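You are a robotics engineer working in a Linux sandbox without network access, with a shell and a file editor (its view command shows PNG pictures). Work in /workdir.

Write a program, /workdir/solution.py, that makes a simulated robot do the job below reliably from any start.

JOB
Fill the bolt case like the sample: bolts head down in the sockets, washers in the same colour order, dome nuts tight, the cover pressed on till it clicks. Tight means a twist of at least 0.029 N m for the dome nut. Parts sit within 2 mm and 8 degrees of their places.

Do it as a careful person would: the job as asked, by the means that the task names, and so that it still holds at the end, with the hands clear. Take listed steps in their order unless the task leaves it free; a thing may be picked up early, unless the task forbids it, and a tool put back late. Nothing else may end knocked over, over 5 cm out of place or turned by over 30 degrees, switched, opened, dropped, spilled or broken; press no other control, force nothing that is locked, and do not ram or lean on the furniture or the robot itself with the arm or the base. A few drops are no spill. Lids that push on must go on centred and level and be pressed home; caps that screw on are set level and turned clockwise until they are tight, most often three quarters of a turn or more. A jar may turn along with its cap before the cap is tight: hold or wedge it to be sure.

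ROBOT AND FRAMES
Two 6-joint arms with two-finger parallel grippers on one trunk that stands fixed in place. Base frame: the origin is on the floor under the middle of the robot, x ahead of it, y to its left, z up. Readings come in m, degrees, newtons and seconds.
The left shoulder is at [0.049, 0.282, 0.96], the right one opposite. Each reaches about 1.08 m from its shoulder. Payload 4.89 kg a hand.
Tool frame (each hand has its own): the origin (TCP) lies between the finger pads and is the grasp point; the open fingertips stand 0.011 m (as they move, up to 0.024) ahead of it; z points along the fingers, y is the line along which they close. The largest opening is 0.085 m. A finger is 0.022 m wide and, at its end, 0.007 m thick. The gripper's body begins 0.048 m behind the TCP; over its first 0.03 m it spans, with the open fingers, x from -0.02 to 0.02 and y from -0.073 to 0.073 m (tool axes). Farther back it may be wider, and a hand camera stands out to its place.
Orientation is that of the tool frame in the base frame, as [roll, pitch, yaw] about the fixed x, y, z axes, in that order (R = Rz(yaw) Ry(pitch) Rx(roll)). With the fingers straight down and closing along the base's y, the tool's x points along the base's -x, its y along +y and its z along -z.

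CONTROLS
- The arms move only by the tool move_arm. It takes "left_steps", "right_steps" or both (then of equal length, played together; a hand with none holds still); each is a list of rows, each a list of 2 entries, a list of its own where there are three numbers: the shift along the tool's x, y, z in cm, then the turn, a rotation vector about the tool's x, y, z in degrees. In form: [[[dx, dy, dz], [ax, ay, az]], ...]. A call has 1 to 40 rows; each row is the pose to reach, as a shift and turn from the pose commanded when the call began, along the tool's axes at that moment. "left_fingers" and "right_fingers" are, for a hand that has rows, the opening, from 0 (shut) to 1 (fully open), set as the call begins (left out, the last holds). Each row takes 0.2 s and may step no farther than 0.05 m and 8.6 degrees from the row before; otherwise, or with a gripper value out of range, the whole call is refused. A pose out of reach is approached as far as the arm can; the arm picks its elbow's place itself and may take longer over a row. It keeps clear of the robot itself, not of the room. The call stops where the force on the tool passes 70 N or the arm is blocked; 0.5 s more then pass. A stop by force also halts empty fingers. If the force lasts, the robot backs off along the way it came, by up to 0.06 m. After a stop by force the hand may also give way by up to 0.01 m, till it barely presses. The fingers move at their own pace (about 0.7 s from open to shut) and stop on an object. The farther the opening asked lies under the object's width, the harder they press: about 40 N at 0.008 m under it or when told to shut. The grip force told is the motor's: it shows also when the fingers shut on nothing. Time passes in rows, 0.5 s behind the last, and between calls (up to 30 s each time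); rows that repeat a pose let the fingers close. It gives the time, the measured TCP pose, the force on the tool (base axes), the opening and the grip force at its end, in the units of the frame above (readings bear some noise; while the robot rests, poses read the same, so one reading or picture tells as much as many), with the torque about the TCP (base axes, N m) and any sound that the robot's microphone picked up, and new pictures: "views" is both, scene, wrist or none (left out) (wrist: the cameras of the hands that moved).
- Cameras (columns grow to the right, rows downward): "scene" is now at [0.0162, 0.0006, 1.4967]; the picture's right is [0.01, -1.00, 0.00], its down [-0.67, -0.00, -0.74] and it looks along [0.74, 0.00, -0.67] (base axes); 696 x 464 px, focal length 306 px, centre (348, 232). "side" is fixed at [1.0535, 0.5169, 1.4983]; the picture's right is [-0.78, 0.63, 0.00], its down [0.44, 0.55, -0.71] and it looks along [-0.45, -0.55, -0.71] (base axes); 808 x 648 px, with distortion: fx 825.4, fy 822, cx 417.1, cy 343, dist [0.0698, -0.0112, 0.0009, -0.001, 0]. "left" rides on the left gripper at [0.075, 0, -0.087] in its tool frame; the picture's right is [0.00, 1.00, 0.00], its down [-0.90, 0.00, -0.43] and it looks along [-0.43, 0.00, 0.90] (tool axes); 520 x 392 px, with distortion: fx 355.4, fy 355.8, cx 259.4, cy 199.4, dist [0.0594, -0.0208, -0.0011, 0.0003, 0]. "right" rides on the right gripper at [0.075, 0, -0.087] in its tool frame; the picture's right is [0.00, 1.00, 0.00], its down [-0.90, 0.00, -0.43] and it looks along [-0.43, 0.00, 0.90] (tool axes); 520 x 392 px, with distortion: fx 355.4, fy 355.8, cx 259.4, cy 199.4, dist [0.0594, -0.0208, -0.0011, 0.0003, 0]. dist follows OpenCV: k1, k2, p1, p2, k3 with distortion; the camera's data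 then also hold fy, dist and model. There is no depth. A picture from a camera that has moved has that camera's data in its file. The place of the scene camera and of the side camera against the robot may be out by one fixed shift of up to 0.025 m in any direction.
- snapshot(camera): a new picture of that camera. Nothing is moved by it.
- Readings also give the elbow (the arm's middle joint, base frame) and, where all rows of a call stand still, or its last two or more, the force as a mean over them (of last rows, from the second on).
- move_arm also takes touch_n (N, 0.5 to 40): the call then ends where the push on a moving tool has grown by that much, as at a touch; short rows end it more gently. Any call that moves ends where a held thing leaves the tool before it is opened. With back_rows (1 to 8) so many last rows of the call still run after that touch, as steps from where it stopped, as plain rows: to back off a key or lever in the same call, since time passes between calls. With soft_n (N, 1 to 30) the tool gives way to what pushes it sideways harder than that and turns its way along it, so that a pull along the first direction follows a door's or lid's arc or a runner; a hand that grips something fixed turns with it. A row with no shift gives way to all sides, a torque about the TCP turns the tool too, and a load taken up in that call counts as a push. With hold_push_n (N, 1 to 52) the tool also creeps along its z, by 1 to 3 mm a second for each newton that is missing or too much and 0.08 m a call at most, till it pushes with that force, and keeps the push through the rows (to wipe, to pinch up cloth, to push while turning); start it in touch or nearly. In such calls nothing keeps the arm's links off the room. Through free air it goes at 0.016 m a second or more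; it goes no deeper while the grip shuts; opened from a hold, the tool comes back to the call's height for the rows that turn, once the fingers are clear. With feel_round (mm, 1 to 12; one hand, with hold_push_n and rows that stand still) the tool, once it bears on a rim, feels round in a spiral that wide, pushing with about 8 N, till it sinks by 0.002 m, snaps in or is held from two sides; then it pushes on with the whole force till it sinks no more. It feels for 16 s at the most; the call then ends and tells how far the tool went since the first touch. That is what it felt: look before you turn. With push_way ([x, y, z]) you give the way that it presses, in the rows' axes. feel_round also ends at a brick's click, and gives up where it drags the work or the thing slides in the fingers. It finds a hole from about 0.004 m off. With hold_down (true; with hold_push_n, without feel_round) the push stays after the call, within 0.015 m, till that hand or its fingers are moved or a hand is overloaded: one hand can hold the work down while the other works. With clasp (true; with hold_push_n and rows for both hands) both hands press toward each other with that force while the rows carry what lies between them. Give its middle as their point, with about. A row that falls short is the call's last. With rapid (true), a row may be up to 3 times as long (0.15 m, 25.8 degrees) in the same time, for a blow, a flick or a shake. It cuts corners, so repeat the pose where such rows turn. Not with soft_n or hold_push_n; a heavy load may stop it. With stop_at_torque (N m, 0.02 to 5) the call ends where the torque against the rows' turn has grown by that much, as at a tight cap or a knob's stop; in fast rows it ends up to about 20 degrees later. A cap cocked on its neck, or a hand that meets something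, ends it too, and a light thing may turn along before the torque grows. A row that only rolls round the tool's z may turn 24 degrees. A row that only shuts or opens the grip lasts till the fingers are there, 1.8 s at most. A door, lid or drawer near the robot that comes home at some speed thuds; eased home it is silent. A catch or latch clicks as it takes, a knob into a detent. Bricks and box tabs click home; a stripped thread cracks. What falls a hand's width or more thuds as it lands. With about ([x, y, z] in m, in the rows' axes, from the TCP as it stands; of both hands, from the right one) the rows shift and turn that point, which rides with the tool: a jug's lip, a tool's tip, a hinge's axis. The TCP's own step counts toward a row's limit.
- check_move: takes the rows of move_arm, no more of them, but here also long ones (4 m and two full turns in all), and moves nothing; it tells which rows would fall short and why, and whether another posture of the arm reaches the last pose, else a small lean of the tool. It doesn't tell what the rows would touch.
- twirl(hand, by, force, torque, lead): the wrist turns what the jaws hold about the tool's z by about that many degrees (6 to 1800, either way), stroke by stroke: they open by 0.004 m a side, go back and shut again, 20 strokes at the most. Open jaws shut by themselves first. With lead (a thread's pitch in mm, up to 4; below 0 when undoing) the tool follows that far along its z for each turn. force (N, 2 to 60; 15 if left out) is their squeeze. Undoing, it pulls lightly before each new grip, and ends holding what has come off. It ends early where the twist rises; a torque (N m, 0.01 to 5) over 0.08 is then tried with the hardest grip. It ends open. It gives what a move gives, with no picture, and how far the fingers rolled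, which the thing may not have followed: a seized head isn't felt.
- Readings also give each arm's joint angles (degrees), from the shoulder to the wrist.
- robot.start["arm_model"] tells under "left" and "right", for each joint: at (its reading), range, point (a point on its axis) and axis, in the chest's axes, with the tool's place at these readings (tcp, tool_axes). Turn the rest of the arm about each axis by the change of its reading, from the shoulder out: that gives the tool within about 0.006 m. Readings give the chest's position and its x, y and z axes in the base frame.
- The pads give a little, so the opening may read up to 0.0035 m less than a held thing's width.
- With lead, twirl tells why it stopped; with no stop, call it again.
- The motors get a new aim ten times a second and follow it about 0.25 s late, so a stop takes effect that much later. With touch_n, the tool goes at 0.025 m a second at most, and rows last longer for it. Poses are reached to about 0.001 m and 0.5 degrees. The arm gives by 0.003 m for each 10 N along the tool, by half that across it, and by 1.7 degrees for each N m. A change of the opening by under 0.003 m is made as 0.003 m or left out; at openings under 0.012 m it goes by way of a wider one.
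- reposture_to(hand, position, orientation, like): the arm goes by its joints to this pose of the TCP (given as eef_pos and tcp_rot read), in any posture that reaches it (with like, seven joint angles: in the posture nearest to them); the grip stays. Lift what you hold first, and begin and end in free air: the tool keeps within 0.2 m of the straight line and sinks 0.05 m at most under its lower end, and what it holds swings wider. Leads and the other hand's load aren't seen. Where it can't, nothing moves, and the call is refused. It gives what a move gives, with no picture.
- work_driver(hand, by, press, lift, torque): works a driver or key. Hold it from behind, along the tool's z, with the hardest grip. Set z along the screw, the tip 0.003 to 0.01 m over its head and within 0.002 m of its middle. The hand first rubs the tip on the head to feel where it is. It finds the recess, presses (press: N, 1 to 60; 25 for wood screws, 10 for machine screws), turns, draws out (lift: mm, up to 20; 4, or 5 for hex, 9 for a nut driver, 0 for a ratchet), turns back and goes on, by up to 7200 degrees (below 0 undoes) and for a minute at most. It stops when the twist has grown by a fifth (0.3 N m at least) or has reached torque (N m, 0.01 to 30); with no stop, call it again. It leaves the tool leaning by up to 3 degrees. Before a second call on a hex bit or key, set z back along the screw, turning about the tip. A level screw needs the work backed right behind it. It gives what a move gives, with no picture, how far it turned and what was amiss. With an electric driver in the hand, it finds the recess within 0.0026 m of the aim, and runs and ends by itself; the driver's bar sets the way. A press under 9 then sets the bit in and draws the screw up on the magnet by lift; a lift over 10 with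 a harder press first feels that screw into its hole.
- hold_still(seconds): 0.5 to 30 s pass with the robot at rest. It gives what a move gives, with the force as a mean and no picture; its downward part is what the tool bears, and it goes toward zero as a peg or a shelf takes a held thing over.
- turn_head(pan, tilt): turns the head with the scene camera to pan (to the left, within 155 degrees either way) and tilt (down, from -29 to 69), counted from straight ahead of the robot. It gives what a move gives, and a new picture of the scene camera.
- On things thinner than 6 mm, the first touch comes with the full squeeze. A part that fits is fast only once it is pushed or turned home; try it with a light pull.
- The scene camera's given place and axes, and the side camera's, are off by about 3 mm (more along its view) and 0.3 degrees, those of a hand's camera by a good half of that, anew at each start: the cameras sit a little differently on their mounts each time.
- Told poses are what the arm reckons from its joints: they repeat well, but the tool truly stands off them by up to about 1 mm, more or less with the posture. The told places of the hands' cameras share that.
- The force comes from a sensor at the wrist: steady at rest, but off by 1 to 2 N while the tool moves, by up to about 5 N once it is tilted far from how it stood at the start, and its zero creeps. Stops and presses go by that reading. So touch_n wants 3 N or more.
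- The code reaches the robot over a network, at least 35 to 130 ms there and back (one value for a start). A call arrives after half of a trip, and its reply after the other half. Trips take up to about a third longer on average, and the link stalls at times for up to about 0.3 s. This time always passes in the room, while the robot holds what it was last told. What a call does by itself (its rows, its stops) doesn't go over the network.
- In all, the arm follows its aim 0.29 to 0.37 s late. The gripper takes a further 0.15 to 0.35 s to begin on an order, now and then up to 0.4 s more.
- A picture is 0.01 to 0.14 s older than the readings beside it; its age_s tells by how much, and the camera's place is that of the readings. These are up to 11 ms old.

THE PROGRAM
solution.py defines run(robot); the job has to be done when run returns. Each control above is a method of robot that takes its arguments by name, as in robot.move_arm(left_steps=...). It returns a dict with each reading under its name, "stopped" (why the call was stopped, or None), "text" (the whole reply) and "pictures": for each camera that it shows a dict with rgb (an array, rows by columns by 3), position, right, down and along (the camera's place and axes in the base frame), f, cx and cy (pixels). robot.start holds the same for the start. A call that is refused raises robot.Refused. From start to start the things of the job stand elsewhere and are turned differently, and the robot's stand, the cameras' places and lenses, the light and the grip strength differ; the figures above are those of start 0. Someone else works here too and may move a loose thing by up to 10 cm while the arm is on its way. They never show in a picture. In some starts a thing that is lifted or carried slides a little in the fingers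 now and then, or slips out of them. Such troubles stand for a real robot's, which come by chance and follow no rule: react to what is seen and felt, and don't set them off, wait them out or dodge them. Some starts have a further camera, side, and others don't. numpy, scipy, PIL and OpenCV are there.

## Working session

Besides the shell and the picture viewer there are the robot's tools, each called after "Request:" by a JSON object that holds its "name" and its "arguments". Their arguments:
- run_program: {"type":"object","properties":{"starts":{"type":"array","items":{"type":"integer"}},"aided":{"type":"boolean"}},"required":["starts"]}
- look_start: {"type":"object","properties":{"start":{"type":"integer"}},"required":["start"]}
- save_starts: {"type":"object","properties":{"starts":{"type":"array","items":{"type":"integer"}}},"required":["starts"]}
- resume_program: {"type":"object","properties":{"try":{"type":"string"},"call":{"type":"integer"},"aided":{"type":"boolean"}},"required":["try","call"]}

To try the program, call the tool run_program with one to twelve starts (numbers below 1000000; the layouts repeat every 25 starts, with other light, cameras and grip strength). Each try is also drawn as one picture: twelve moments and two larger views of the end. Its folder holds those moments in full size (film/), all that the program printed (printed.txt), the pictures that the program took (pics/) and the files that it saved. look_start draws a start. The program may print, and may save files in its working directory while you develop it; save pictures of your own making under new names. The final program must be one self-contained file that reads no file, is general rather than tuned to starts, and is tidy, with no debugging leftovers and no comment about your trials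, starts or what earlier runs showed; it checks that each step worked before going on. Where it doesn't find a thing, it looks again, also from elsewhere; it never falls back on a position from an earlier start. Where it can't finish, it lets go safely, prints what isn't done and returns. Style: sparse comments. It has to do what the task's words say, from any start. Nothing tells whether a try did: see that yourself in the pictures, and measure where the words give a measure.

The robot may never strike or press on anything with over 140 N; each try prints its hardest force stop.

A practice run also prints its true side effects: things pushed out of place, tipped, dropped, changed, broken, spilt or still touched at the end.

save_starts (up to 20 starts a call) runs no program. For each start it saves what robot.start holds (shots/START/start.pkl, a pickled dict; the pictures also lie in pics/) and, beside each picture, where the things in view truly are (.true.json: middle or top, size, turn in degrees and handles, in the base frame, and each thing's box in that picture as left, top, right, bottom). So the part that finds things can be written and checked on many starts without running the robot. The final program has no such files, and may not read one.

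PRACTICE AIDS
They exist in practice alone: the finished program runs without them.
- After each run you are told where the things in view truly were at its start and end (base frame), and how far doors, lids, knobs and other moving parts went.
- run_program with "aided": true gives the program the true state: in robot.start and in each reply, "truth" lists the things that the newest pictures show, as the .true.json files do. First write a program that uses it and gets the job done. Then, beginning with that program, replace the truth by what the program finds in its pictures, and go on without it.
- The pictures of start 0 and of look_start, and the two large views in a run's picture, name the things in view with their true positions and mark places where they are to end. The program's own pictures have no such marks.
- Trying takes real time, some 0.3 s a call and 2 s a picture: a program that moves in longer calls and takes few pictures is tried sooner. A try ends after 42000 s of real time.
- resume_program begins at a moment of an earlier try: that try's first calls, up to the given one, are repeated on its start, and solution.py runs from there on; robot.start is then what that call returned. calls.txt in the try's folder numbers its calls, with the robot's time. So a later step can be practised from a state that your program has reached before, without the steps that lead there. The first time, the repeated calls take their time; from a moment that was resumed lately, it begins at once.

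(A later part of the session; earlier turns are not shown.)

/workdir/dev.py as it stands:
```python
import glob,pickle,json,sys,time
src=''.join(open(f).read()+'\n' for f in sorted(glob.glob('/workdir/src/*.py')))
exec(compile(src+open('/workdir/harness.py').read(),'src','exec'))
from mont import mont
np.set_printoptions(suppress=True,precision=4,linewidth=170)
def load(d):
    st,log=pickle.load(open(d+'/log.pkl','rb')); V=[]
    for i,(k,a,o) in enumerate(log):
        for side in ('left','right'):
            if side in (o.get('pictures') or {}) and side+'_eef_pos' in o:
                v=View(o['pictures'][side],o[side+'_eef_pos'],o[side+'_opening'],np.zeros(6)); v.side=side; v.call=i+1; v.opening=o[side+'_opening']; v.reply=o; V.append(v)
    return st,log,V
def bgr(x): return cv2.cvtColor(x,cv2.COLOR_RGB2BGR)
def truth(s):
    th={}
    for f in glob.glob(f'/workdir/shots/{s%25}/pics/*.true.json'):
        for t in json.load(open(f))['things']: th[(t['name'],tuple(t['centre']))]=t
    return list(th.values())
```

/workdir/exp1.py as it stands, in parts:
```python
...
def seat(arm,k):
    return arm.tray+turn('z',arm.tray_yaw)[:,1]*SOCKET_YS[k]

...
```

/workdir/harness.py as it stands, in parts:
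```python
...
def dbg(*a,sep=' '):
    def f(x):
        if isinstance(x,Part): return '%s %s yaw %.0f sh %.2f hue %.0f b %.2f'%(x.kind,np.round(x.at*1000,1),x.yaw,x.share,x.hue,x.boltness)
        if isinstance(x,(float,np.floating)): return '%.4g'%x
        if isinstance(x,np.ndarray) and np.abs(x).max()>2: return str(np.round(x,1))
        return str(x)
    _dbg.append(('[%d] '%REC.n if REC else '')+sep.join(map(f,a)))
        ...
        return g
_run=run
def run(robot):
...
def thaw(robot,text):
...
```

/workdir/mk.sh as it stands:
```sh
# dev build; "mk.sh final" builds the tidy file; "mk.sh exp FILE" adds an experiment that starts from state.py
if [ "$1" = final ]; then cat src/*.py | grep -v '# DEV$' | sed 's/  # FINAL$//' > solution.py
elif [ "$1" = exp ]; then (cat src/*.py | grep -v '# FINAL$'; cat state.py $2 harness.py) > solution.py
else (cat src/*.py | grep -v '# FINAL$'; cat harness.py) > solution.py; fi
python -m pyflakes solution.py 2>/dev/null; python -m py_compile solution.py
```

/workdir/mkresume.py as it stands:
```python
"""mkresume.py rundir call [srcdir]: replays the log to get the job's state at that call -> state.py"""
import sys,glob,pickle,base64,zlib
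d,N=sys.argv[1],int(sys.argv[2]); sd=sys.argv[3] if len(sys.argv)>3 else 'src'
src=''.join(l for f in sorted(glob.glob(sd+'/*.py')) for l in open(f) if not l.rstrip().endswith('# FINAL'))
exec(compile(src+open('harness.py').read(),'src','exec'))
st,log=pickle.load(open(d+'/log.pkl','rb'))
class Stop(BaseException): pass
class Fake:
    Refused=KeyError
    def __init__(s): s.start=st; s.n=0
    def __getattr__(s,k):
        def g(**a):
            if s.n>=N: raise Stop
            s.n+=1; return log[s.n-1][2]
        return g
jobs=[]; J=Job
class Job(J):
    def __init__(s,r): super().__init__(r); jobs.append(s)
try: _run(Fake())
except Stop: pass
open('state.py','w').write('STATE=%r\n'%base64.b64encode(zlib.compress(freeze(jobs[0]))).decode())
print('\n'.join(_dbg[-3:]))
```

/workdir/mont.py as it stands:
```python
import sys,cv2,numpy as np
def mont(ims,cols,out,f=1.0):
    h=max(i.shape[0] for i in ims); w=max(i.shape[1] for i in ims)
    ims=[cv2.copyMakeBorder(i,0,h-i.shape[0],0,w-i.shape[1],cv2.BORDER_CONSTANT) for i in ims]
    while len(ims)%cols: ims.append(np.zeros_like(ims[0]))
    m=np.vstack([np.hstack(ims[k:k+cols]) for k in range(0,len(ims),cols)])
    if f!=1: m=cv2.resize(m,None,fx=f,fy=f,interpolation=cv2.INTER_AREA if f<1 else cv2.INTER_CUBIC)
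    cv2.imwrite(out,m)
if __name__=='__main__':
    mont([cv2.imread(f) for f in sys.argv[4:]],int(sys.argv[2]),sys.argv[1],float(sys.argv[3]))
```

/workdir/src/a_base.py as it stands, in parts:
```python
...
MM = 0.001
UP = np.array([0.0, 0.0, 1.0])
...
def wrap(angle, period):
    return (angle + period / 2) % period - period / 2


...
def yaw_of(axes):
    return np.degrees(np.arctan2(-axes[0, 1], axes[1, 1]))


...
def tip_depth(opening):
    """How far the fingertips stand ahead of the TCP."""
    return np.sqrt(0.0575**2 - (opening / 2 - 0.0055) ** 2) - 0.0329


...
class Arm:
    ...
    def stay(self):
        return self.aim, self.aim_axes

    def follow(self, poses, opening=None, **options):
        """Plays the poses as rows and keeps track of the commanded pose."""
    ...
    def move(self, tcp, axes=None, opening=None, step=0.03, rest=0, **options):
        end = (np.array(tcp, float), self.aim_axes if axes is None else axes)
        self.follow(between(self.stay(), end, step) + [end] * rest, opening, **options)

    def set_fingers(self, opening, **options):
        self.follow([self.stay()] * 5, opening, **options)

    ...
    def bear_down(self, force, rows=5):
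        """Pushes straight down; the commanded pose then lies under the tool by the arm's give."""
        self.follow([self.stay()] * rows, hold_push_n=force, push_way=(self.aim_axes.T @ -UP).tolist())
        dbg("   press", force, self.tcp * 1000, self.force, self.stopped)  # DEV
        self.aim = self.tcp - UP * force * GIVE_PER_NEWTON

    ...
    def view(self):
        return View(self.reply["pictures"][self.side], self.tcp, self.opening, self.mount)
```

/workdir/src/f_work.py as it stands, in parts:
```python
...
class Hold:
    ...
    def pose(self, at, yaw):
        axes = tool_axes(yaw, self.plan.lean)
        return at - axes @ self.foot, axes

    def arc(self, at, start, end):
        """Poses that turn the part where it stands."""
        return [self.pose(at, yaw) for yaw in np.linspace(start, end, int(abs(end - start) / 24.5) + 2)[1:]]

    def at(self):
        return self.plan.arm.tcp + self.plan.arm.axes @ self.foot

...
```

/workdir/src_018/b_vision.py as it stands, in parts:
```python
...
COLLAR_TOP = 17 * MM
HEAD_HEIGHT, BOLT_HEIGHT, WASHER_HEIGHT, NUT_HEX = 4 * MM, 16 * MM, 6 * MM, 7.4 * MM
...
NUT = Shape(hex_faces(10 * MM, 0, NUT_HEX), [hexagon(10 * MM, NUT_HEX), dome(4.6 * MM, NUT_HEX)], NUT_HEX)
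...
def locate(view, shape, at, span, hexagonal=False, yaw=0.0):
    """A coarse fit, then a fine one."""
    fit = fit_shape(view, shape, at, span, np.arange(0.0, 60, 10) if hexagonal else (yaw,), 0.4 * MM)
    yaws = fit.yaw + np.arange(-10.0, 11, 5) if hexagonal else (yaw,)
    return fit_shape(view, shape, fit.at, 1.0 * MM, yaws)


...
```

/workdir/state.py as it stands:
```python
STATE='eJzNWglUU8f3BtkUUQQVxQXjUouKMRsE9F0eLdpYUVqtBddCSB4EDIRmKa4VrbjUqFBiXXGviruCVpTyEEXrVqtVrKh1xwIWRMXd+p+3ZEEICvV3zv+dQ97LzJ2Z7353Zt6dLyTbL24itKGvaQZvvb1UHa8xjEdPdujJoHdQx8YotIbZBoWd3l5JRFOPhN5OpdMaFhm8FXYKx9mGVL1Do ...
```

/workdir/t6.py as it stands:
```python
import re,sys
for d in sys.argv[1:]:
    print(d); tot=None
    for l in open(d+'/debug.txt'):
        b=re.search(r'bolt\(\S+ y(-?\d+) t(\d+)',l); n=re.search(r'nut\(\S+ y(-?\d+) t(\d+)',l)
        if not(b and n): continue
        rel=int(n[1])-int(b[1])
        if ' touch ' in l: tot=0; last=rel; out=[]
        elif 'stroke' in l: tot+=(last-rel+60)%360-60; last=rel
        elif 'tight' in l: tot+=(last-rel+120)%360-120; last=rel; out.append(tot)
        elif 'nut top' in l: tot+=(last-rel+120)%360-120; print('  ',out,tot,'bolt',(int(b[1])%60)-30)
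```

```bash
cd /workdir && for r in 010 011 012 ; do echo "== $r"; cut -c1-190 runs/${r}_start0/printed.txt | head -60; done; python t6.py runs/018_start0; grep -E 'stroke|nut top|tight' runs/018_start0/debug.txt | cut -c1-200 | sed -n 10,26p
```

```text
== 010
free yaw 63.0 Mz 0.008 sd 0.004 [-0.28, -0.7, 0.64] [129.0, 33.0]
grip yaw 63.0 Mz 0.005 sd 0.005 [-0.21, -0.68, 0.61] [129.0, 33.0]
turn yaw 58.9 Mz 0.012 sd 0.004 [0.33, -0.69, 0.34] [125.0, 29.0]
turn yaw 55.1 Mz 0.008 sd 0.004 [-0.34, -0.91, 0.13] [121.0, 25.0]
turn yaw 51.0 Mz 0.013 sd 0.005 [-0.19, -0.54, 0.16] [117.0, 21.0]
turn yaw 47.2 Mz 0.019 sd 0.005 [0.11, -1.81, 0.17] [114.0, 18.0]
turn yaw 43.1 Mz 0.018 sd 0.004 [-0.51, -1.13, 3.22] [110.0, 13.0]
turn yaw 38.9 Mz 0.020 sd 0.000 [-0.75, -0.08, 0.57] [106.0, 9.0]
turn yaw 35.0 Mz 0.009 sd 0.005 [-0.09, -1.33, 0.73] [102.0, 5.0]
turn yaw 30.9 Mz -0.005 sd 0.005 [0.1, -0.81, 0.67] [98.0, 1.0]
turn yaw 26.9 Mz 0.002 sd 0.004 [-0.22, -0.9, 2.94] [94.0, -3.0]
turn yaw 23.0 Mz -0.029 sd 0.003 [-0.78, -0.72, 2.7] [89.0, -7.0]
turn yaw 19.0 Mz -0.022 sd 0.004 [-0.37, -0.29, 3.04] [83.0, -11.0]
turn yaw 15.1 Mz -0.011 sd 0.003 [-0.2, -0.38, 3.62] [79.0, -15.0]
turn yaw 11.0 Mz -0.008 sd 0.006 [-0.26, -0.93, 2.95] [75.0, -19.0]
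turn yaw 6.9 Mz 0.010 sd 0.004 [-0.03, -0.41, 3.67] [71.0, -23.0]
turn yaw 3.1 Mz -0.008 sd 0.004 [-0.67, -0.85, 3.53] [67.0, -27.0]
turn yaw -1.1 Mz -0.016 sd 0.005 [0.11, -1.24, 2.84] [63.0, -31.0]
0.02 stopped in row 3 (right hand): the torque grew by the amount asked; the commande
stop yaw -2.0 Mz 0.010 sd 0.000 [0.3, -1.66, 0.53] [62.0, -32.0]
back yaw -1.0 Mz -0.007 sd 0.004 [-0.3, -0.75, 0.54] [63.0, -31.0]
0.03 stopped in row 3 (right hand): the torque grew by the amount asked; the commande
stop yaw -4.8 Mz -0.003 sd 0.008 [-0.22, -0.71, 0.78] [59.0, -35.0]
back yaw -1.1 Mz -0.010 sd 0.000 [-0.34, -0.91, 0.46] [63.0, -31.0]
0.04 stopped in row 7 (right hand): the torque grew by the amount asked; the commande
stop yaw -11.1 Mz -0.003 sd 0.004 [-0.1, -1.06, 0.25] [53.0, -41.0]
back yaw -1.0 Mz -0.025 sd 0.005 [-0.53, -0.46, 0.47] [63.0, -31.0]
0.05 stopped in row 5 (right hand): the torque grew by the amount asked; the commande
stop yaw -6.4 Mz 0.013 sd 0.004 [0.06, -0.5, -0.14] [58.0, -36.0]
back yaw -1.0 Mz -0.013 sd 0.004 [0.23, -0.41, 0.27] [63.0, -31.0]
open yaw -1.0 Mz -0.010 sd 0.004 [0.18, -0.12, 0.23] [63.0, -31.0]
== 011
    {'olt': (-155.0, 0, 0.821), 'her': (121.0, 0, 0.82), 'nut': (48.0, 0, 0.83)} rel 203.0
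240 0.02 240.0 3 None 387.3 []
    {'olt': (-155.0, 0, 0.821), 'her': (121.0, 0, 0.82), 'nut': (172.0, 0, 0.83)} rel 327.0
60 0.02 60.0 1 None 399.1 []
    {'olt': (-155.0, 0, 0.821), 'her': (120.0, 0, 0.82), 'nut': (114.0, 0, 0.83)} rel 269.0
60 0.02 60.0 1 None 411.1 []
    {'olt': (-156.0, 0, 0.821), 'her': (120.0, 0, 0.82), 'nut': (56.0, 0, 0.829)} rel 212.0
120 0.02 13.0 2 the twist at the wrist rose to the torque asked for 428.8 []
    {'olt': (-153.0, 0, 0.821), 'her': (123.0, 0, 0.82), 'nut': (45.0, 0, 0.829)} rel 198.0
120 0.025 14.0 2 the twist at the wrist rose to the torque asked for 445.9 []
    {'olt': (-147.0, 0, 0.821), 'her': (128.0, 0, 0.82), 'nut': (45.0, 0, 0.829)} rel 192.0
120 0.03 8.0 2 the twist at the wrist rose to the torque asked for 462.9 []
    {'olt': (-146.0, 0, 0.821), 'her': (129.0, 0, 0.82), 'nut': (42.0, 0, 0.829)} rel 188.0
120 0.035 23.0 2 the twist at the wrist rose to the torque asked for 480.0 []
    {'olt': (-146.0, 0, 0.821), 'her': (127.0, 0, 0.82), 'nut': (38.0, 0, 0.829)} rel 184.0
120 0.04 23.0 2 the twist at the wrist rose to the torque asked for 497.1 []
    {'olt': (-147.0, 0, 0.821), 'her': (126.0, 0, 0.82), 'nut': (37.0, 0, 0.829)} rel 184.0
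120 0.05 37.0 2 the twist at the wrist rose to the torque asked for 515.8 []
    {'olt': (-148.0, 0, 0.821), 'her': (125.0, 0, 0.82), 'nut': (36.0, 0, 0.829)} rel 184.0
120 0.06 120.0 4 None 547.5 []
    {'olt': (93.0, 0, 0.821), 'her': (6.0, 0, 0.82), 'nut': (-78.0, 0, 0.829)} rel 189.0
120 0.08 120.0 2 None 564.6 []
    {'olt': (-26.0, 0, 0.821), 'her': (-113.0, 0, 0.82), 'nut': (158.0, 0, 0.829)} rel 184.0
120 0.12 120.0 2 None 580.4 []
    {'olt': (-146.0, 0, 0.821), 'her': (127.0, 0, 0.82), 'nut': (37.0, 0, 0.829)}
== 012
    {'her': (129.0, 0, 0.82), 'nut': (33.0, 0, 0.829)} rel None
turned t 411.8 tcp [800.  -61.3 850.4] yaw 53.2 op 9.9 F [-0.9 -0.4  0.8] M [0.05, -0.09, 0.02] ff 39.8 [] [119.0, 23.0]
0 10 Mz held 0.018 free 0.013 diff 0.005
    {'her': (123.0, 0, 0.82), 'nut': (27.0, 0, 0.829)} rel None
turned t 437.0 tcp [800.2 -62.  849.9] yaw 42.1 op 9.9 F [-0.3 -0.6 -0.3] M [0.02, 0.03, 0.04] ff 39.9 [] [108.0, 12.0]
0 15 Mz held 0.033 free 0.013 diff 0.020
    {'her': (131.0, 0, 0.82), 'nut': (35.0, 0, 0.829)} rel None
turned t 461.0 tcp [799.9 -62.2 849.8] yaw -15.0 op 9.9 F [-0.6 -1.1  0.8] M [0.12, -0.05, 0.02] ff 39.3 [] [111.0, 15.0]
0 20 Mz held 0.020 free -0.005 diff 0.025
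    {'her': (127.0, 0, 0.82), 'nut': (31.0, 0, 0.829)} rel None
turned t 486.5 tcp [799.9 -61.7 849.9] yaw 36.0 op 9.9 F [-0.3 -0.4  0.5] M [0.04, 0.01, 0.02] ff 39.8 [] [103.0, 6.0]
0 25 Mz held 0.012 free -0.003 diff 0.015
    {'her': (128.0, 0, 0.82), 'nut': (31.0, 0, 0.829)} rel None
push t 511.4 tcp [800.9 -61.6 849.9] yaw 61.2 op 9.9 F [-0.9 -0.9  4.8] M [0.06, -0.08, 0.02] ff 40.0 [] [128.0, 31.0]
turned t 513.0 tcp [800.7 -61.7 849.7] yaw 41.1 op 9.9 F [-2.1 -1.6  5.9] M [0.06, 0.06, 0.04] ff 39.6 [] [109.0, 11.0]
5 20 Mz held 0.030 free 0.013 diff 0.017
    {'her': (126.0, 0, 0.82), 'nut': (28.0, 0, 0.829)} rel None
push t 538.6 tcp [800.5 -61.4 849.3] yaw 58.0 op 9.9 F [-1.6 -1.3 10.1] M [0.03, 0.11, 0.01] ff 39.8 [] [126.0, 28.0]
turned t 540.2 tcp [800.4 -61.6 849.3] yaw 38.3 op 9.9 F [-2.1 -1.2  9.4] M [-0.06, 0.19, 0.03] ff 39.9 [] [111.0, 9.0]
10 20 Mz held 0.020 free 0.000 diff 0.020
    {'her': (126.0, 0, 0.82), 'nut': (24.0, 0, 0.829)} rel None
push t 565.8 tcp [800.2 -62.  849.9] yaw 54.0 op 9.9 F [-0.3 -2.  14.9] M [0.08, 0.09, 0.01] ff 39.7 [] [127.0, 24.0]
turned t 567.4 tcp [799.9 -61.9 849.9] yaw 34.2 op 9.9 F [-1.9 -2.2 14.8] M [0.02, 0.17, 0.05] ff 39.5 [] [113.0, 5.0]
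15 20 Mz held 0.025 free -0.013 diff 0.038
    {'her': (124.0, 0, 0.82), 'nut': (16.0, 0, 0.829)} rel None
push t 592.9 tcp [800.4 -61.8 849.7] yaw 45.7 op 9.9 F [-5.4 -2.8 20.4] M [0.01, 0.17, 0.02] ff 39.9 [] [124.0, 16.0]
turned t 594.5 tcp [800.4 -61.5 849.2] yaw 26.2 op 9.9 F [-4.3 -3.6 20.4] M [0.05, 0.24, 0.05] ff 40.0 [] [115.0, -2.0]
20 20 Mz held 0.023 free 0.000 diff 0.023
    {'her': (124.0, 0, 0.82), 'nut': (7.0, 0, 0.829)} rel None
push t 620.1 tcp [800.4 -61.5 849.9] yaw 37.2 op 9.9 F [-4.5 -2.8 18.8] M [0.07, 0.21, 0.01] ff 40.5 [] [124.0, 7.0]
turned t 623.3 tcp [800.6 -61.5 849.1] yaw -22.6 op 10.4 F [-4.4 -3.7 20.4] M [0.08, 0.22, 0.05] ff 39.7 [] [80.0, -50.0]
20 60 Mz held -0.013 free -0.010 diff -0.003
    {'her': (72.0, 0, 0.82), 'nut': (-57.0, 0, 0.829)} rel None
push t 648.6 tcp [800.5 -61.4 847.8] yaw 33.2 op 9.9 F [-8.4 -4.  30.3] M [-0.01, 0.19, 0.01] ff 40.1 [] [72.0, -57.0]
turned t 651.8 tcp [800.8 -61.1 847.8] yaw -27.0 op 9.9 F [-4.8 -1.1 31.2] M [-0.04, 0.18, 0.1] ff 39.7 [] [14.0, -116.0]
30 60 Mz held 0.022 free -0.003 diff 0.025
    {'her': (9.0, 0, 0.82), 'nut': (-120.0, 0, 0.829)} rel None
push t 677.1 tcp [800.4 -62.  848. ] yaw 29.8 op 9.9 F [-12.   -6.   45.3] M [0.01, 0.34, 0.01] ff 39.0 [] [9.0, -120.0]
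turned t 680.3 tcp [800.6 -61.6 847.9] yaw -29.4 op 10.4 F [-7.9 -2.6 45.2] M [-0.12, 0.36, 0.2] ff 40.0 [] [-47.0, -177.0]
45 60 Mz held 0.075 free 0.028 diff 0.047
    {'her': (-27.0, 12, 0.833), 'nut': (-156.0, 12, 0.842)} rel None
push t 706.4 tcp [800.9 -61.8 837.3] yaw 54.0 op 19.2 F [-6.8 -5.2 39.4] M [0.13, 0.49, 0.07] ff 39.0 [] [15.0, -113.0]
turned t 709.6 tcp [802.3 -61.8 837.3] yaw -5.1 op 18.9 F [-5.1 -5.1 46. ] M [-0.06, 0.37, 0.45] ff 37.7 [] [-42.0, -169.0]
45 60 Mz held 0.450 free -0.025 diff 0.475
    {'her': (-41.0, 15, 0.822), 'nut': (-169.0, 15, 0.831)}
runs/018_start0
   [] 1807 bolt 5
   [] 1807 bolt 5
   [] 1826 bolt -5
   [] 1823 bolt -3
[189]    stroke 1200 op 9.9 lag -0 [ 0.  -0.7 -0.3] 0 bolt(800,-62,821 y-157 t1) washer(800,-62,820 y130 t1) nut(800,-62,831 y-60 t1) -> bolt(799,-62,821 y-155 t2) washer(799,-62,820 y133 t2) nut(799,
[193]    stroke 1320 op 9.9 lag -0 [ 0.1 -0.8  0.2] 0 bolt(800,-62,821 y-153 t2) washer(799,-62,820 y135 t2) nut(800,-62,831 y-179 t2) -> bolt(799,-62,821 y-152 t1) washer(799,-62,820 y135 t1) nut(799
[197]    stroke 1440 op 9.9 lag -0 [ 0.3 -1.1  0.1] 0 bolt(800,-62,821 y-157 t1) washer(800,-62,820 y130 t1) nut(800,-62,830 y61 t1) -> bolt(799,-62,821 y-155 t2) washer(799,-62,820 y132 t2) nut(799,-
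[201]    stroke 1560 op 9.9 lag -0 [-0.7 -0.6  0.2] 0 bolt(800,-62,821 y-153 t2) washer(799,-62,820 y134 t2) nut(800,-61,830 y-59 t2) -> bolt(800,-62,821 y-154 t0) washer(799,-62,820 y134 t0) nut(800,
[205]    stroke 1580 op 9.9 lag -0 [-0.1 -0.7  0. ] 0 bolt(800,-62,821 y-157 t0) washer(800,-62,820 y131 t0) nut(800,-62,830 y-79 t0) -> bolt(800,-62,821 y-155 t0) washer(800,-62,820 y132 t0) nut(800,
[209]    stroke 1600 op 9.9 lag -0 [ 0.7 -0.8  0.5] 0 bolt(800,-62,821 y-157 t1) washer(800,-62,820 y131 t1) nut(800,-62,830 y-99 t1) -> bolt(800,-62,821 y-155 t1) washer(800,-62,820 y133 t1) nut(800,
[213]    stroke 1620 op 9.9 lag -0 [ 0.  -0.6  0.6] 0 bolt(800,-62,821 y-157 t1) washer(800,-62,820 y131 t1) nut(800,-62,830 y-119 t1) -> bolt(800,-62,821 y-154 t1) washer(800,-62,820 y133 t1) nut(800
[217]    stroke 1640 op 9.9 lag -0 [ 0.4 -1.   0.2] 0 bolt(800,-62,821 y-157 t1) washer(800,-63,820 y131 t1) nut(800,-62,830 y-139 t1) -> bolt(800,-62,821 y-154 t0) washer(800,-62,820 y133 t0) nut(800
[221]    stroke 1660 op 9.9 lag -0 [ 0.6 -0.4  0. ] 0 bolt(800,-63,821 y-157 t0) washer(800,-63,820 y130 t0) nut(800,-63,830 y-159 t0) -> bolt(800,-62,821 y-154 t1) washer(800,-62,820 y133 t1) nut(800
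[225]    stroke 1680 op 9.9 lag -0 [ 0.6 -0.6  0.1] 0 bolt(800,-62,821 y-157 t1) washer(800,-62,820 y130 t1) nut(800,-62,830 y-179 t1) -> bolt(800,-62,821 y-155 t1) washer(800,-62,820 y132 t1) nut(800
[229]    stroke 1700 op 9.9 lag -0 [ 0.3 -0.9  0.5] 0 bolt(800,-62,821 y-157 t1) washer(800,-62,820 y130 t1) nut(800,-62,830 y161 t1) -> bolt(800,-62,821 y-154 t0) washer(800,-62,820 y132 t0) nut(800,
[233]    stroke 1720 op 9.9 lag -0 [0.3 0.3 0.4] 0 bolt(800,-62,821 y-157 t0) washer(800,-62,820 y130 t0) nut(800,-62,830 y141 t0) -> bolt(800,-62,821 y-154 t1) washer(800,-62,820 y132 t1) nut(800,-62
[237]    stroke 1740 op 9.9 lag -0 [ 0.3 -0.6  0.9] 0 bolt(800,-62,821 y-156 t1) washer(800,-62,820 y131 t0) nut(800,-62,829 y120 t1) -> bolt(800,-62,821 y-155 t0) washer(800,-62,820 y132 t0) nut(800,
[241]    stroke 1760 op 9.9 lag -0 [ 0.  -1.   0.9] 0 bolt(800,-62,821 y-157 t0) washer(800,-62,820 y130 t0) nut(800,-62,830 y101 t0) -> bolt(799,-62,821 y-155 t2) washer(799,-62,820 y132 t2) nut(799,
[245]    stroke 1780 op 9.9 lag -0 [ 0.2 -1.4  0.4] 0 bolt(800,-62,821 y-156 t2) washer(800,-62,820 y131 t2) nut(799,-62,830 y81 t2) -> bolt(800,-62,821 y-155 t2) washer(800,-62,820 y132 t2) nut(800,-
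[249]    stroke 1800 op 9.9 lag -0 [ 0.  -0.6  0.7] 0 bolt(800,-62,821 y-160 t2) washer(800,-62,820 y128 t2) nut(800,-61,830 y61 t2) -> bolt(800,-62,821 y-159 t1) washer(799,-62,820 y128 t1) nut(800,-
[253]    stroke 1820 op 9.9 lag -0 [-0.5 -1.2  0.4] 0 bolt(800,-62,821 y-168 t1) washer(799,-62,820 y119 t1) nut(799,-62,830 y41 t1) -> bolt(800,-62,821 y-168 t0) washer(800,-62,820 y118 t0) nut(800,-
```

```bash
cd /workdir && rm -rf src_023 && cp -r src src_023 && python mkresume.py runs/023_start1 207 src_023 && cp state.py state_1_207.py && cat > exp3.py <<'E'
def rel(arm):
    T={t['name'].split()[-1]:t for t in arm.reply['truth'] if np.linalg.norm(np.array(t['centre'])[:2]-arm.tcp[:2])<0.019}
    if 'bolt' not in T or 'nut' not in T: return str({k:t['yaw'] for k,t in T.items()})
    b,n=T['bolt'],T['nut']
    return 'phi %5.1f rel %5.1f nut %6.1f at %s t%.0f'%(wrap(30-b['yaw'],60),(n['yaw']-b['yaw'])%360,n['yaw'],np.array(n['centre'])*1000,n['tilt'])
def run_exp(robot):
    job=thaw(robot,STATE); hold=job.hold; arm=hold.plan.arm
    collar=np.array([0.7996,-0.1620,arm.table+COLLAR_TOP]); seat=collar+UP*WASHER_HEIGHT
    yaw=hold.plan.place_yaw; middle=yaw-20
    dbg('begin',yaw,yaw_of(arm.aim_axes),(hold.at()-seat)*1000,rel(arm))
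    def tips(): return (arm.tcp[2]-tip_depth(0.01)-seat[2])*1000
    for k,(push,high) in enumerate([(0,1),(6,1),(6,1),(8,1),(8,1),(10,1),(10,1),(12,1),(12,1),(14,2),(14,2)]):
        arm.move(*hold.pose(seat+UP*high*MM,yaw))
        arm.set_fingers(0); t0=tips(); g=arm.reply[arm.side+'_finger_force']
        if push: arm.bear_down(push)
        t1=tips(); f1=arm.force[2]
        sunk=np.append(seat[:2],(arm.aim+arm.aim_axes@hold.foot)[2])
        arm.follow(hold.arc(sunk,yaw,yaw-79),rapid=True); t2=tips(); f2=arm.force; a=rel(arm)
        yaw-=79
        up=arm.tcp+UP*0.3*MM
        arm.follow([(up,arm.aim_axes)]*2); t3=tips(); f3=arm.force[2]
        arm.follow([arm.stay()]*4+[(arm.aim+UP*MM,arm.aim_axes)]*2,20*MM,views='wrist'); arm.aim,arm.aim_axes=arm.tcp,arm.axes
        fit=locate(arm.view(),NUT,seat,2*MM,True); spring=wrap(fit.yaw-yaw-30,60)
        dbg(k,'push',push,'grip',g,'tips',t0,t1,t2,t3,'F',f1,f2,f3,arm.force[2],a,'->',rel(arm),'seen %.1f'%spring,(fit.at-seat)*1000)
        back=middle+wrap(yaw+spring-middle,60)
        arm.follow(hold.arc(seat+UP*high*MM,yaw,back),rapid=True); yaw=back
E
sed -i 's/^_run=run$/_run=globals().get("run_exp",run)/' harness.py; sh mk.sh exp exp3.py
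```

```text
   stroke 11 10 [ 0.9 -0.4  0.1] [-0.0485 -0.4293 -0.0401] bolt(800,-162,821 y-157 t0) wash(800,-163,820 y-68 t0) nut(800,-162,830 y-74 t0)
   stroke 12 10 [ 0.6 -1.1  0.3] [ 0.0993 -0.0738 -0.0071] bolt(800,-162,821 y-157 t1) wash(800,-163,820 y-68 t1) nut(800,-162,830 y166 t1)
   stroke 13 10 [ 0.  -1.4  0. ] [-0.1242 -0.2617  0.0264] bolt(800,-162,821 y-157 t1) wash(800,-163,820 y-68 t1) nut(800,-162,830 y47 t1)
```

Request:
{"name": "resume_program", "arguments": {"try": "023_start1", "call": 207, "aided": true}}

```text
start 1: the program ran to its end; ended at 650 s after 76 calls; force stops 0; side effects: none; picture: runs/024_start1/film.png
truly, at the start (base frame, m): short plate bolt middle [0.837, 0.061, 0.808], turned -94.0 degrees; blue trim washer middle [0.915, 0.105, 0.803], turned -131.0 degrees; short plate bolt middle [0.683, 0.088, 0.808], turned 82.0 degrees; red trim washer middle [0.756, 0.052, 0.803], turned -7.0 degrees; short plate bolt middle [0.71, 0.164, 0.808], turned -148.0 degrees; purple trim washer middle [0.897, 0.038, 0.803], turned -68.0 degrees; short plate bolt middle [0.878, 0.077, 0.808], turned 40.0 degrees; green trim washer middle [0.744, 0.117, 0.803], turned -45.0 degrees; dome nut middle [0.762, -0.336, 0.806], turned -81.0 degrees; dome nut middle [0.87, -0.277, 0.806], turned 122.0 degrees; dome nut middle [0.832, -0.253, 0.806], turned 130.0 degrees; dome nut middle [0.766, -0.246, 0.806], turned -117.0 degrees; clear case cover middle [0.691, -0.128, 0.817], turned 79.0 degrees; bolt case tray middle [0.8, -0.105, 0.81], turned -90.0 degrees
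truly, at the end (base frame, m): short plate bolt middle [0.8, -0.048, 0.821], turned -90.0 degrees; blue trim washer middle [0.8, -0.048, 0.82], turned -131.0 degrees; short plate bolt middle [0.8, -0.124, 0.821], turned 92.0 degrees; red trim washer middle [0.8, -0.086, 0.82], turned -22.0 degrees; short plate bolt middle [0.8, -0.162, 0.821], turned 29.0 degrees; purple trim washer middle [0.801, -0.124, 0.82], turned -37.0 degrees; short plate bolt middle [0.8, -0.086, 0.821], turned 30.0 degrees; green trim washer middle [0.8, -0.161, 0.82], turned 117.0 degrees; dome nut middle [0.8, -0.162, 0.829], turned 78.0 degrees; dome nut middle [0.87, -0.277, 0.806], turned 122.0 degrees; dome nut middle [0.832, -0.253, 0.806], turned 130.0 degrees; dome nut middle [0.766, -0.246, 0.806], turned -117.0 degrees; clear case cover middle [0.691, -0.128, 0.817], turned 79.0 degrees; bolt case tray middle [0.8, -0.105, 0.81], turned -90.0 degrees; finished sample middle [0.895, -0.105, 0.834], turned -90.0 degrees; packing slip middle [0.985, -0.145, 0.8], turned -87.0 degrees
truly, parts that move: parcel scale tare button slides from 0 (shut) to 2 (open) mm: -0 at the start, -0 to -0 on the way, -0 at the end
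```

```bash
cd /workdir; grep -v '   press' runs/024_start1/debug.txt | cut -c1-260
```

```text
[0] begin 15 15 [-0.012   0.0236  0.6263] phi   5.0 rel 204.0 nut   49.0 at [ 800. -162.  830.] t0
[5] 0 push 0 grip 23.9 tips 1.726 1.726 1.526 1.526 F 0.8 [ 0.7 -0.4  0. ] 0.1 -0.2 phi   8.0 rel 123.0 nut  -35.0 at [ 800. -162.  830.] t0 -> phi   5.0 rel 122.0 nut  -33.0 at [ 800. -162.  830.] t0 seen 4.6 [-0.2112 -0.1434  0.    ]
[12] 1 push 6 grip 23.9 tips 2.926 2.126 2.026 2.026 F 6.6 [-0.7 -0.7  3.8] 2.4 0.6 phi  22.0 rel  65.0 nut -107.0 at [ 800. -162.  829.] t0 -> phi   3.0 rel  64.0 nut  -89.0 at [ 800. -162.  829.] t0 seen 20.3 [ 0.0702 -0.1934  0.    ]
[19] 2 push 6 grip 24.3 tips 2.426 2.226 2.026 2.126 F 5.8 [-0.9 -0.3  6.1] 4.3 0.9 phi  16.0 rel  60.0 nut -166.0 at [ 800. -162.  829.] t0 -> phi   4.0 rel  60.0 nut -154.0 at [ 800. -162.  829.] t0 seen 14.5 [-0.0674 -0.2823  0.    ]
[26] 3 push 8 grip 23.5 tips 2.926 2.626 2.426 2.426 F 7.2 [ 0.8 -0.7  8.1] 8.3 1.1 phi  19.0 rel  60.0 nut  131.0 at [ 800. -162.  829.] t0 -> phi   3.0 rel  59.0 nut  146.0 at [ 800. -162.  829.] t0 seen 18.7 [-0.3109 -0.3637  0.    ]
[33] 4 push 8 grip 23.7 tips 2.526 2.326 2.126 2.026 F 7.3 [ 1.3 -2.7  6.6] 6.9 0.7 phi  19.0 rel  59.0 nut   70.0 at [ 800. -162.  829.] t0 -> phi   4.0 rel  59.0 nut   85.0 at [ 800. -162.  829.] t0 seen 17.3 [-0.0318  0.1743  0.    ]
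[40] 5 push 10 grip 23.8 tips 2.126 1.426 1.126 1.126 F 9.8 [-1.5 -0.6  9.6] 9.4 0.6 phi  17.0 rel  56.0 nut    9.0 at [ 800. -162.  829.] t0 -> phi   3.0 rel  56.0 nut   23.0 at [ 800. -162.  829.] t0 seen 16.9 [-0.2439  0.1086  0.    ]
[47] 6 push 10 grip 23.7 tips 1.926 0.9262 0.6262 0.6262 F 10.4 [-0.3 -0.5  9.4] 9.1 4.3 phi  18.0 rel  55.0 nut  -53.0 at [ 800. -162.  829.] t0 -> phi   3.0 rel  55.0 nut  -38.0 at [ 800. -162.  829.] t2 seen 17.4 [0.4338 0.1332 0.    ]
[54] 7 push 12 grip 23.9 tips 2.426 0.6262 0.1262 0.1262 F 11.8 [ 1.  -1.1 11.5] 11.5 4.5 phi  18.0 rel  53.0 nut -115.0 at [ 800. -162.  829.] t0 -> phi   3.0 rel  53.0 nut -100.0 at [ 800. -161.  829.] t2 seen 18.2 [0.0097 0.6166 0.    ]
[61] 8 push 12 grip 23.7 tips 2.626 1.226 0.5262 0.5262 F 10.2 [ 0.  -1.3 10.7] 8.7 0.5 phi  17.0 rel  52.0 nut -175.0 at [ 800. -162.  829.] t0 -> phi   4.0 rel  52.0 nut -162.0 at [ 800. -162.  829.] t0 seen 16.2 [-0.2789  0.1119  0.    ]
[68] 9 push 14 grip 23.6 tips 3.026 1.226 0.2262 0.2262 F 12.6 [ 0.8 -0.9 10.6] 10.6 5 phi  18.0 rel  50.0 nut  122.0 at [ 800. -162.  829.] t0 -> phi   4.0 rel  51.0 nut  137.0 at [ 799. -161.  830.] t5 seen 16.4 [-0.4069  0.2733  0.    ]
[75] 10 push 14 grip 23.6 tips 3.326 1.226 0.1262 0.1262 F 12.6 [-0.3 -0.7  9.9] 10 0.1 phi  19.0 rel  49.0 nut   60.0 at [ 800. -162.  829.] t0 -> phi   3.0 rel  49.0 nut   76.0 at [ 800. -162.  829.] t0 seen 19.6 [0.3755 0.0899 0.    ]
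[76] real time 242.6
```

```bash
cd /workdir && cat > exp4.py <<'E'
def rel(arm):
    T={t['name'].split()[-1]:t for t in arm.reply['truth'] if np.linalg.norm(np.array(t['centre'])[:2]-arm.tcp[:2])<0.019}
    if 'bolt' not in T or 'nut' not in T: return str({k:t['yaw'] for k,t in T.items()})
    b,n=T['bolt'],T['nut']
    return 'phi %5.1f total %5.1f t%.0f'%(wrap(30-b['yaw'],60),1673+(204-(n['yaw']-b['yaw'])+20)%360-20,n['tilt'])
def run_exp(robot):
    job=thaw(robot,STATE); hold=job.hold; arm=hold.plan.arm
    collar=np.array([0.7996,-0.1620,arm.table+COLLAR_TOP]); seat=collar+UP*WASHER_HEIGHT
    yaw=hold.plan.place_yaw
    def tips(): return (arm.tcp[2]-tip_depth(0.01)-seat[2])*1000
    def mz(n=6):
        v=[arm.reply['right_moment'][2]]
        for _ in range(n-1):
            arm.follow([arm.stay()]); v.append(arm.reply['right_moment'][2])
        return np.mean(v)
    at=seat+UP*1.2*MM
    arm.move(*hold.pose(at,yaw)); arm.set_fingers(0)
    arm.follow(hold.arc(at,yaw,yaw-70),rapid=True)
    ys=yaw-70-np.arange(1,20)*5.0; R=[]
    for y in ys:
        arm.follow([hold.pose(at-UP*1.2*MM,y)]*2); m=mz(); R.append((m,rel(arm),arm.force,tips()))
    arm.follow([hold.pose(at,y)]*2)
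    arm.set_fingers(20*MM); arm.follow(hold.arc(at,y,ys[0]+5),rapid=True)
    for y,r in zip(ys,R):
        arm.follow([hold.pose(at,y)]*2); m=mz(4); dbg(y,'held %.4f free %.4f diff %.4f'%(r[0],m,r[0]-m),*r[1:])
E
sh mk.sh exp exp4.py
```

```text
(no output)
```

Request:
{"name": "resume_program", "arguments": {"try": "023_start1", "call": 207, "aided": true}}

```text
start 1: the program ran to its end; ended at 717 s after 196 calls; force stops 0; side effects: none; picture: runs/025_start1/film.png
truly, at the start (base frame, m): short plate bolt middle [0.837, 0.061, 0.808], turned -94.0 degrees; blue trim washer middle [0.915, 0.105, 0.803], turned -131.0 degrees; short plate bolt middle [0.683, 0.088, 0.808], turned 82.0 degrees; red trim washer middle [0.756, 0.052, 0.803], turned -7.0 degrees; short plate bolt middle [0.71, 0.164, 0.808], turned -148.0 degrees; purple trim washer middle [0.897, 0.038, 0.803], turned -68.0 degrees; short plate bolt middle [0.878, 0.077, 0.808], turned 40.0 degrees; green trim washer middle [0.744, 0.117, 0.803], turned -45.0 degrees; dome nut middle [0.762, -0.336, 0.806], turned -81.0 degrees; dome nut middle [0.87, -0.277, 0.806], turned 122.0 degrees; dome nut middle [0.832, -0.253, 0.806], turned 130.0 degrees; dome nut middle [0.766, -0.246, 0.806], turned -117.0 degrees; clear case cover middle [0.691, -0.128, 0.817], turned 79.0 degrees; bolt case tray middle [0.8, -0.105, 0.81], turned -90.0 degrees
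truly, at the end (base frame, m): short plate bolt middle [0.8, -0.049, 0.821], turned -90.0 degrees; blue trim washer middle [0.8, -0.049, 0.82], turned -131.0 degrees; short plate bolt middle [0.8, -0.125, 0.821], turned 92.0 degrees; red trim washer middle [0.8, -0.087, 0.82], turned -22.0 degrees; purple trim washer middle [0.8, -0.125, 0.82], turned -37.0 degrees; short plate bolt middle [0.799, -0.087, 0.821], turned 30.0 degrees; green trim washer middle [0.8, -0.163, 0.82], turned -118.0 degrees; dome nut middle [0.8, -0.162, 0.829], turned -129.0 degrees; dome nut middle [0.87, -0.277, 0.806], turned 122.0 degrees; dome nut middle [0.832, -0.253, 0.806], turned 130.0 degrees; clear case cover middle [0.691, -0.128, 0.817], turned 79.0 degrees; bolt case tray middle [0.8, -0.105, 0.81], turned -90.0 degrees; finished sample middle [0.895, -0.105, 0.834], turned -90.0 degrees; packing slip middle [0.985, -0.145, 0.8], turned -87.0 degrees; parcel scale tare button middle [0.969, -0.025, 0.819], slid to -0.0 (shut 0.0, open 0.002); ink pad middle [1.03, -0.285, 0.808], turned -90.0 degrees
truly, parts that move: parcel scale tare button slides from 0 (shut) to 2 (open) mm: -0 at the start, -0 to -0 on the way, -0 at the end
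```

```bash
cd /workdir; grep -v '   press' runs/025_start1/debug.txt | cut -c1-260
```

```text
[124] -60 held 0.0067 free 0.0000 diff 0.0067 {'washer': -67.0, 'nut': -31.0} [ 0.8 -0.4  0.1] 1.926
[128] -65 held 0.0033 free 0.0075 diff -0.0042 {'washer': -68.0, 'nut': -36.0} [ 0.5 -0.9  0.1] 1.626
[132] -70 held 0.0033 free -0.0025 diff 0.0058 {'washer': -68.0, 'nut': -40.0} [ 0.5 -0.4  0.8] 1.526
[136] -75 held 0.0083 free 0.0000 diff 0.0083 {'washer': -68.0, 'nut': -46.0} [ 0.5 -0.8  0.3] 1.526
[140] -80 held -0.0017 free 0.0075 diff -0.0092 {'washer': -68.0, 'nut': -50.0} [ 0.1 -0.7 -0.2] 1.526
[144] -85 held 0.0200 free 0.0000 diff 0.0200 {'washer': -68.0, 'nut': -56.0} [ 0.4 -0.5  1.1] 1.526
[148] -90 held 0.0117 free 0.0000 diff 0.0117 {'washer': -68.0, 'nut': -60.0} [ 0.8 -1.4 -0.2] 1.526
[152] -95 held 0.0067 free 0.0125 diff -0.0058 {'washer': -69.0, 'nut': -65.0} [ 0.3 -1.   1. ] 1.426
[156] -100 held 0.0083 free 0.0025 diff 0.0058 {'washer': -70.0, 'nut': -70.0} [ 0.7 -0.6  0.2] 1.426
[160] -105 held 0.0167 free 0.0075 diff 0.0092 {'washer': -72.0, 'nut': -75.0} [ 0.6 -1.4  0.3] 1.426
[164] -110 held 0.0167 free 0.0025 diff 0.0142 {'washer': -75.0, 'nut': -81.0} [ 1.4 -1.8  0.5] 1.426
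[168] -115 held 0.0317 free 0.0000 diff 0.0317 {'washer': -78.0, 'nut': -85.0} [ 0.1 -0.9  0.3] 1.426
[172] -120 held 0.0217 free 0.0025 diff 0.0192 {'washer': -81.0, 'nut': -90.0} [ 0.6 -1.2  0.7] 1.426
[176] -125 held 0.0217 free -0.0025 diff 0.0242 {'washer': -85.0, 'nut': -95.0} [ 0.2 -0.5 -0.1] 1.426
[180] -130 held 0.0200 free -0.0050 diff 0.0250 {'washer': -89.0, 'nut': -100.0} [ 0.3 -0.6  0.8] 1.426
[184] -135 held 0.0017 free 0.0000 diff 0.0017 {'washer': -93.0, 'nut': -105.0} [-0.1 -0.5 -0.4] 1.926
[188] -140 held -0.0067 free -0.0050 diff -0.0017 {'washer': -99.0, 'nut': -110.0} [ 0.9 -0.8  0.4] 1.926
[192] -145 held -0.0167 free 0.0050 diff -0.0217 {'washer': -103.0, 'nut': -115.0} [ 0.8 -0.4  1.2] 1.326
[196] -150 held -0.0133 free 0.0025 diff -0.0158 {'washer': -109.0, 'nut': -120.0} [0.6 0.4 0.5] 1.426
[196] real time 265.4
```

```bash
cd /workdir && grep -E 'STOPPED|MISHAP|cover' runs/023_start13/debug.txt | cut -c1-330 | tail -22; grep -E 'STOPPED|MISHAP' runs/023_start{2,4,12,18}/debug.txt | cut -c1-200
```

```text
[422]   look cover [848.6  53.2 798.9] yaw -70 sh 0.52 hue 0 b 0.00
[426] MISHAP the cover slid in the fingers
[431] pick cover [849.   52.9 798.9] yaw -70 sh 0.52 hue 0 b 0.00 right 15.92 5 19.71 90.08
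[432]   look cover [849.5  53.3 798.9] yaw -70 sh 0.52 hue 0 b 0.00
[436] MISHAP the cover slid in the fingers
[441] pick cover [849.8  53.8 798.9] yaw -70 sh 0.52 hue 0 b 0.00 right 15.91 5 19.8 90.08
[442]   look cover [849.3  52.5 798.9] yaw -70 sh 0.52 hue 0 b 0.00
[446] MISHAP the cover slid in the fingers
[451] pick cover [849.3  52.5 798.9] yaw -70 sh 0.52 hue 0 b 0.00 right 15.89 5 20.07 90.08
[452]   look cover [849.7  52.5 798.9] yaw -70 sh 0.52 hue 0 b 0.00
[456] MISHAP the cover slid in the fingers
[461] pick cover [850.3  52.7 798.9] yaw -70 sh 0.52 hue 0 b 0.00 right 15.88 5 20.17 90.08
[462]   look cover [849.7  53.1 798.9] yaw -70 sh 0.52 hue 0 b 0.00
[466] MISHAP the cover slid in the fingers
[471] pick cover [849.4  52.5 798.9] yaw -70 sh 0.52 hue 0 b 0.00 right 15.86 5 20.36 90.08
[472]   look cover [849.3  53.4 798.9] yaw -69 sh 0.51 hue 0 b 0.00
[476] MISHAP the cover slid in the fingers
[481] pick cover [850.   53.3 798.9] yaw -69 sh 0.51 hue 0 b 0.00 right 15.84 5 20.61 90.08
[482]   look cover [848.8  53.2 798.9] yaw -69 sh 0.51 hue 0 b 0.00
[486] MISHAP the cover slid in the fingers
[487] STOPPED stopped in row 17 (right hand): the held thing left the tool; the commanded pose is now the measured one
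[487] MISHAP the right arm stopped in row 17 (right hand): the held thing left the tool; the commanded pose is now the measured one
runs/023_start2/debug.txt:[117] MISHAP the washer was not where it had been
runs/023_start2/debug.txt:[119] MISHAP the washer was not where it had been
runs/023_start2/debug.txt:[121] MISHAP the washer was not where it had been
runs/023_start2/debug.txt:[123] MISHAP the washer was not where it had been
runs/023_start2/debug.txt:[125] MISHAP the washer was not where it had been
runs/023_start2/debug.txt:[127] MISHAP the washer was not where it had been
runs/023_start2/debug.txt:[129] MISHAP the washer was not where it had been
runs/023_start2/debug.txt:[131] MISHAP the washer was not where it had been
runs/023_start4/debug.txt:[288] MISHAP the nut was not where it had been
runs/023_start4/debug.txt:[429] MISHAP the cover slid in the fingers
runs/023_start4/debug.txt:[439] MISHAP the cover slid in the fingers
runs/023_start4/debug.txt:[449] MISHAP the cover slid in the fingers
runs/023_start4/debug.txt:[459] MISHAP the cover slid in the fingers
runs/023_start4/debug.txt:[469] MISHAP the cover slid in the fingers
runs/023_start4/debug.txt:[479] MISHAP the cover slid in the fingers
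runs/023_start4/debug.txt:[489] MISHAP the cover slid in the fingers
runs/023_start4/debug.txt:[499] MISHAP the cover slid in the fingers
runs/023_start12/debug.txt:[86] MISHAP there is no room to grip the bolt
runs/023_start12/debug.txt:[485] MISHAP the cover slid in the fingers
runs/023_start18/debug.txt:[36] MISHAP the grip missed the bolt
runs/023_start18/debug.txt:[38] MISHAP the bolt was not where it had been
runs/023_start18/debug.txt:[132] MISHAP the washer was not where it had been
runs/023_start18/debug.txt:[225] MISHAP the nut was not where it had been
runs/023_start18/debug.txt:[341] MISHAP the nut was not where it had been
runs/023_start18/debug.txt:[343] MISHAP the nut was not where it had been
runs/023_start18/debug.txt:[409] MISHAP a nut is out of reach
runs/023_start18/debug.txt:[409] MISHAP a nut is out of reach
runs/023_start18/debug.txt:[410] MISHAP a nut is out of reach
runs/023_start18/debug.txt:[411] MISHAP a nut is out of reach
runs/023_start18/debug.txt:[412] MISHAP a nut is out of reach
runs/023_start18/debug.txt:[413] MISHAP a nut is out of reach
runs/023_start18/debug.txt:[414] MISHAP a nut is out of reach
runs/023_start18/debug.txt:[415] MISHAP a nut is out of reach
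```

```bash
cd /workdir && cat > t7.py <<'E'
from dev import *
st,log=pickle.load(open(sys.argv[1]+'/log.pkl','rb'))
a,b=int(sys.argv[2]),int(sys.argv[3]); name=sys.argv[4]
for i in range(a-1,min(b,len(log))):
    k,args,o=log[i]
    s='left' if 'left_steps' in args else 'right'
    print(i+1,k,len(args.get(s+'_steps',[])),s,'t%.1f'%o['clock'],o[s+'_eef_pos'],o[s+'_tcp_rot'],o[s+'_opening'],o[s+'_finger_force'],o[s+'_wrist_force'],(o.get('stopped') or '')[:60],o.get('heard') or '',[(t['centre'],t['yaw'],t['tilt']) for t in o.get('truth') or [] if name in t['name']])
E
python t7.py runs/023_start13 482 492 cover | cut -c1-260
```

```text
482 move_arm 6 right t1122.4 [0.8474, 0.0524, 0.9367] [179.5, 7.1, -159.5] 0.0663 0.0 [0.1, -0.2, 0.6]   [([0.848, 0.053, 0.817], 21.0, 0)]
483 move_arm 3 right t1125.0 [0.8472, 0.0524, 0.862] [-180.0, 5.0, -159.4] 0.0663 0.1 [0.3, 0.4, 1.3]   [([0.848, 0.053, 0.817], 21.0, 0)]
484 move_arm 8 right t1127.2 [0.8476, 0.0523, 0.8369] [-180.0, 5.0, -159.4] 0.0663 0.1 [0.0, 0.4, 1.0]   [([0.848, 0.053, 0.817], 21.0, 0)]
485 move_arm 5 right t1129.4 [0.8477, 0.0523, 0.8373] [-180.0, 5.1, -159.5] 0.0483 19.2 [-0.1, 0.2, 2.3]   [([0.848, 0.052, 0.817], 20.0, 0)]
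486 move_arm 18 right t1133.7 [0.8499, -0.1061, 0.8844] [180.0, 4.8, -90.0] 0.0483 19.0 [0.1, -0.2, 0.7]   [([0.85, -0.106, 0.864], 90.0, 0)]
487 move_arm 17 right t1137.3 [0.8478, 0.0525, 0.8575] [-179.9, 5.0, -159.3] 0.0453 0.1 [0.0, 0.3, 1.0] stopped in row 17 (right hand): the held thing left the tool  [([0.846, 0.047, 0.817], 20.0, 0)]
488 move_arm 7 right t1139.4 [0.8478, 0.0525, 0.8571] [179.9, 5.2, -159.3] 0.0453 0.0 [0.0, 0.4, 1.1]   [([0.846, 0.047, 0.817], 20.0, 0)]
489 move_arm 3 right t1140.7 [0.8475, 0.0525, 0.8554] [180.0, 5.2, -159.3] 0.0453 0.1 [0.1, 0.3, 2.5] stopped in row 3 (right hand): the force on the tool changed  [([0.846, 0.047, 0.817], 20.0, 0)]
490 move_arm 5 right t1142.7 [0.8476, 0.0522, 0.8545] [180.0, 5.2, -159.3] 0.0561 0.1 [0.4, 0.0, 1.0]   [([0.846, 0.046, 0.817], 20.0, 0)]
491 move_arm 3 right t1144.0 [0.8476, 0.0521, 0.8846] [180.0, 5.2, -159.3] 0.0561 0.1 [0.5, 0.2, 0.2]   [([0.846, 0.046, 0.817], 20.0, 0)]
492 move_arm 24 right t1149.4 [0.5403, -0.4194, 1.0619] [179.9, -0.2, 180.0] 0.0561 0.0 [0.3, 0.7, 0.6]   [([0.846, 0.046, 0.817], 20.0, 0)]
```

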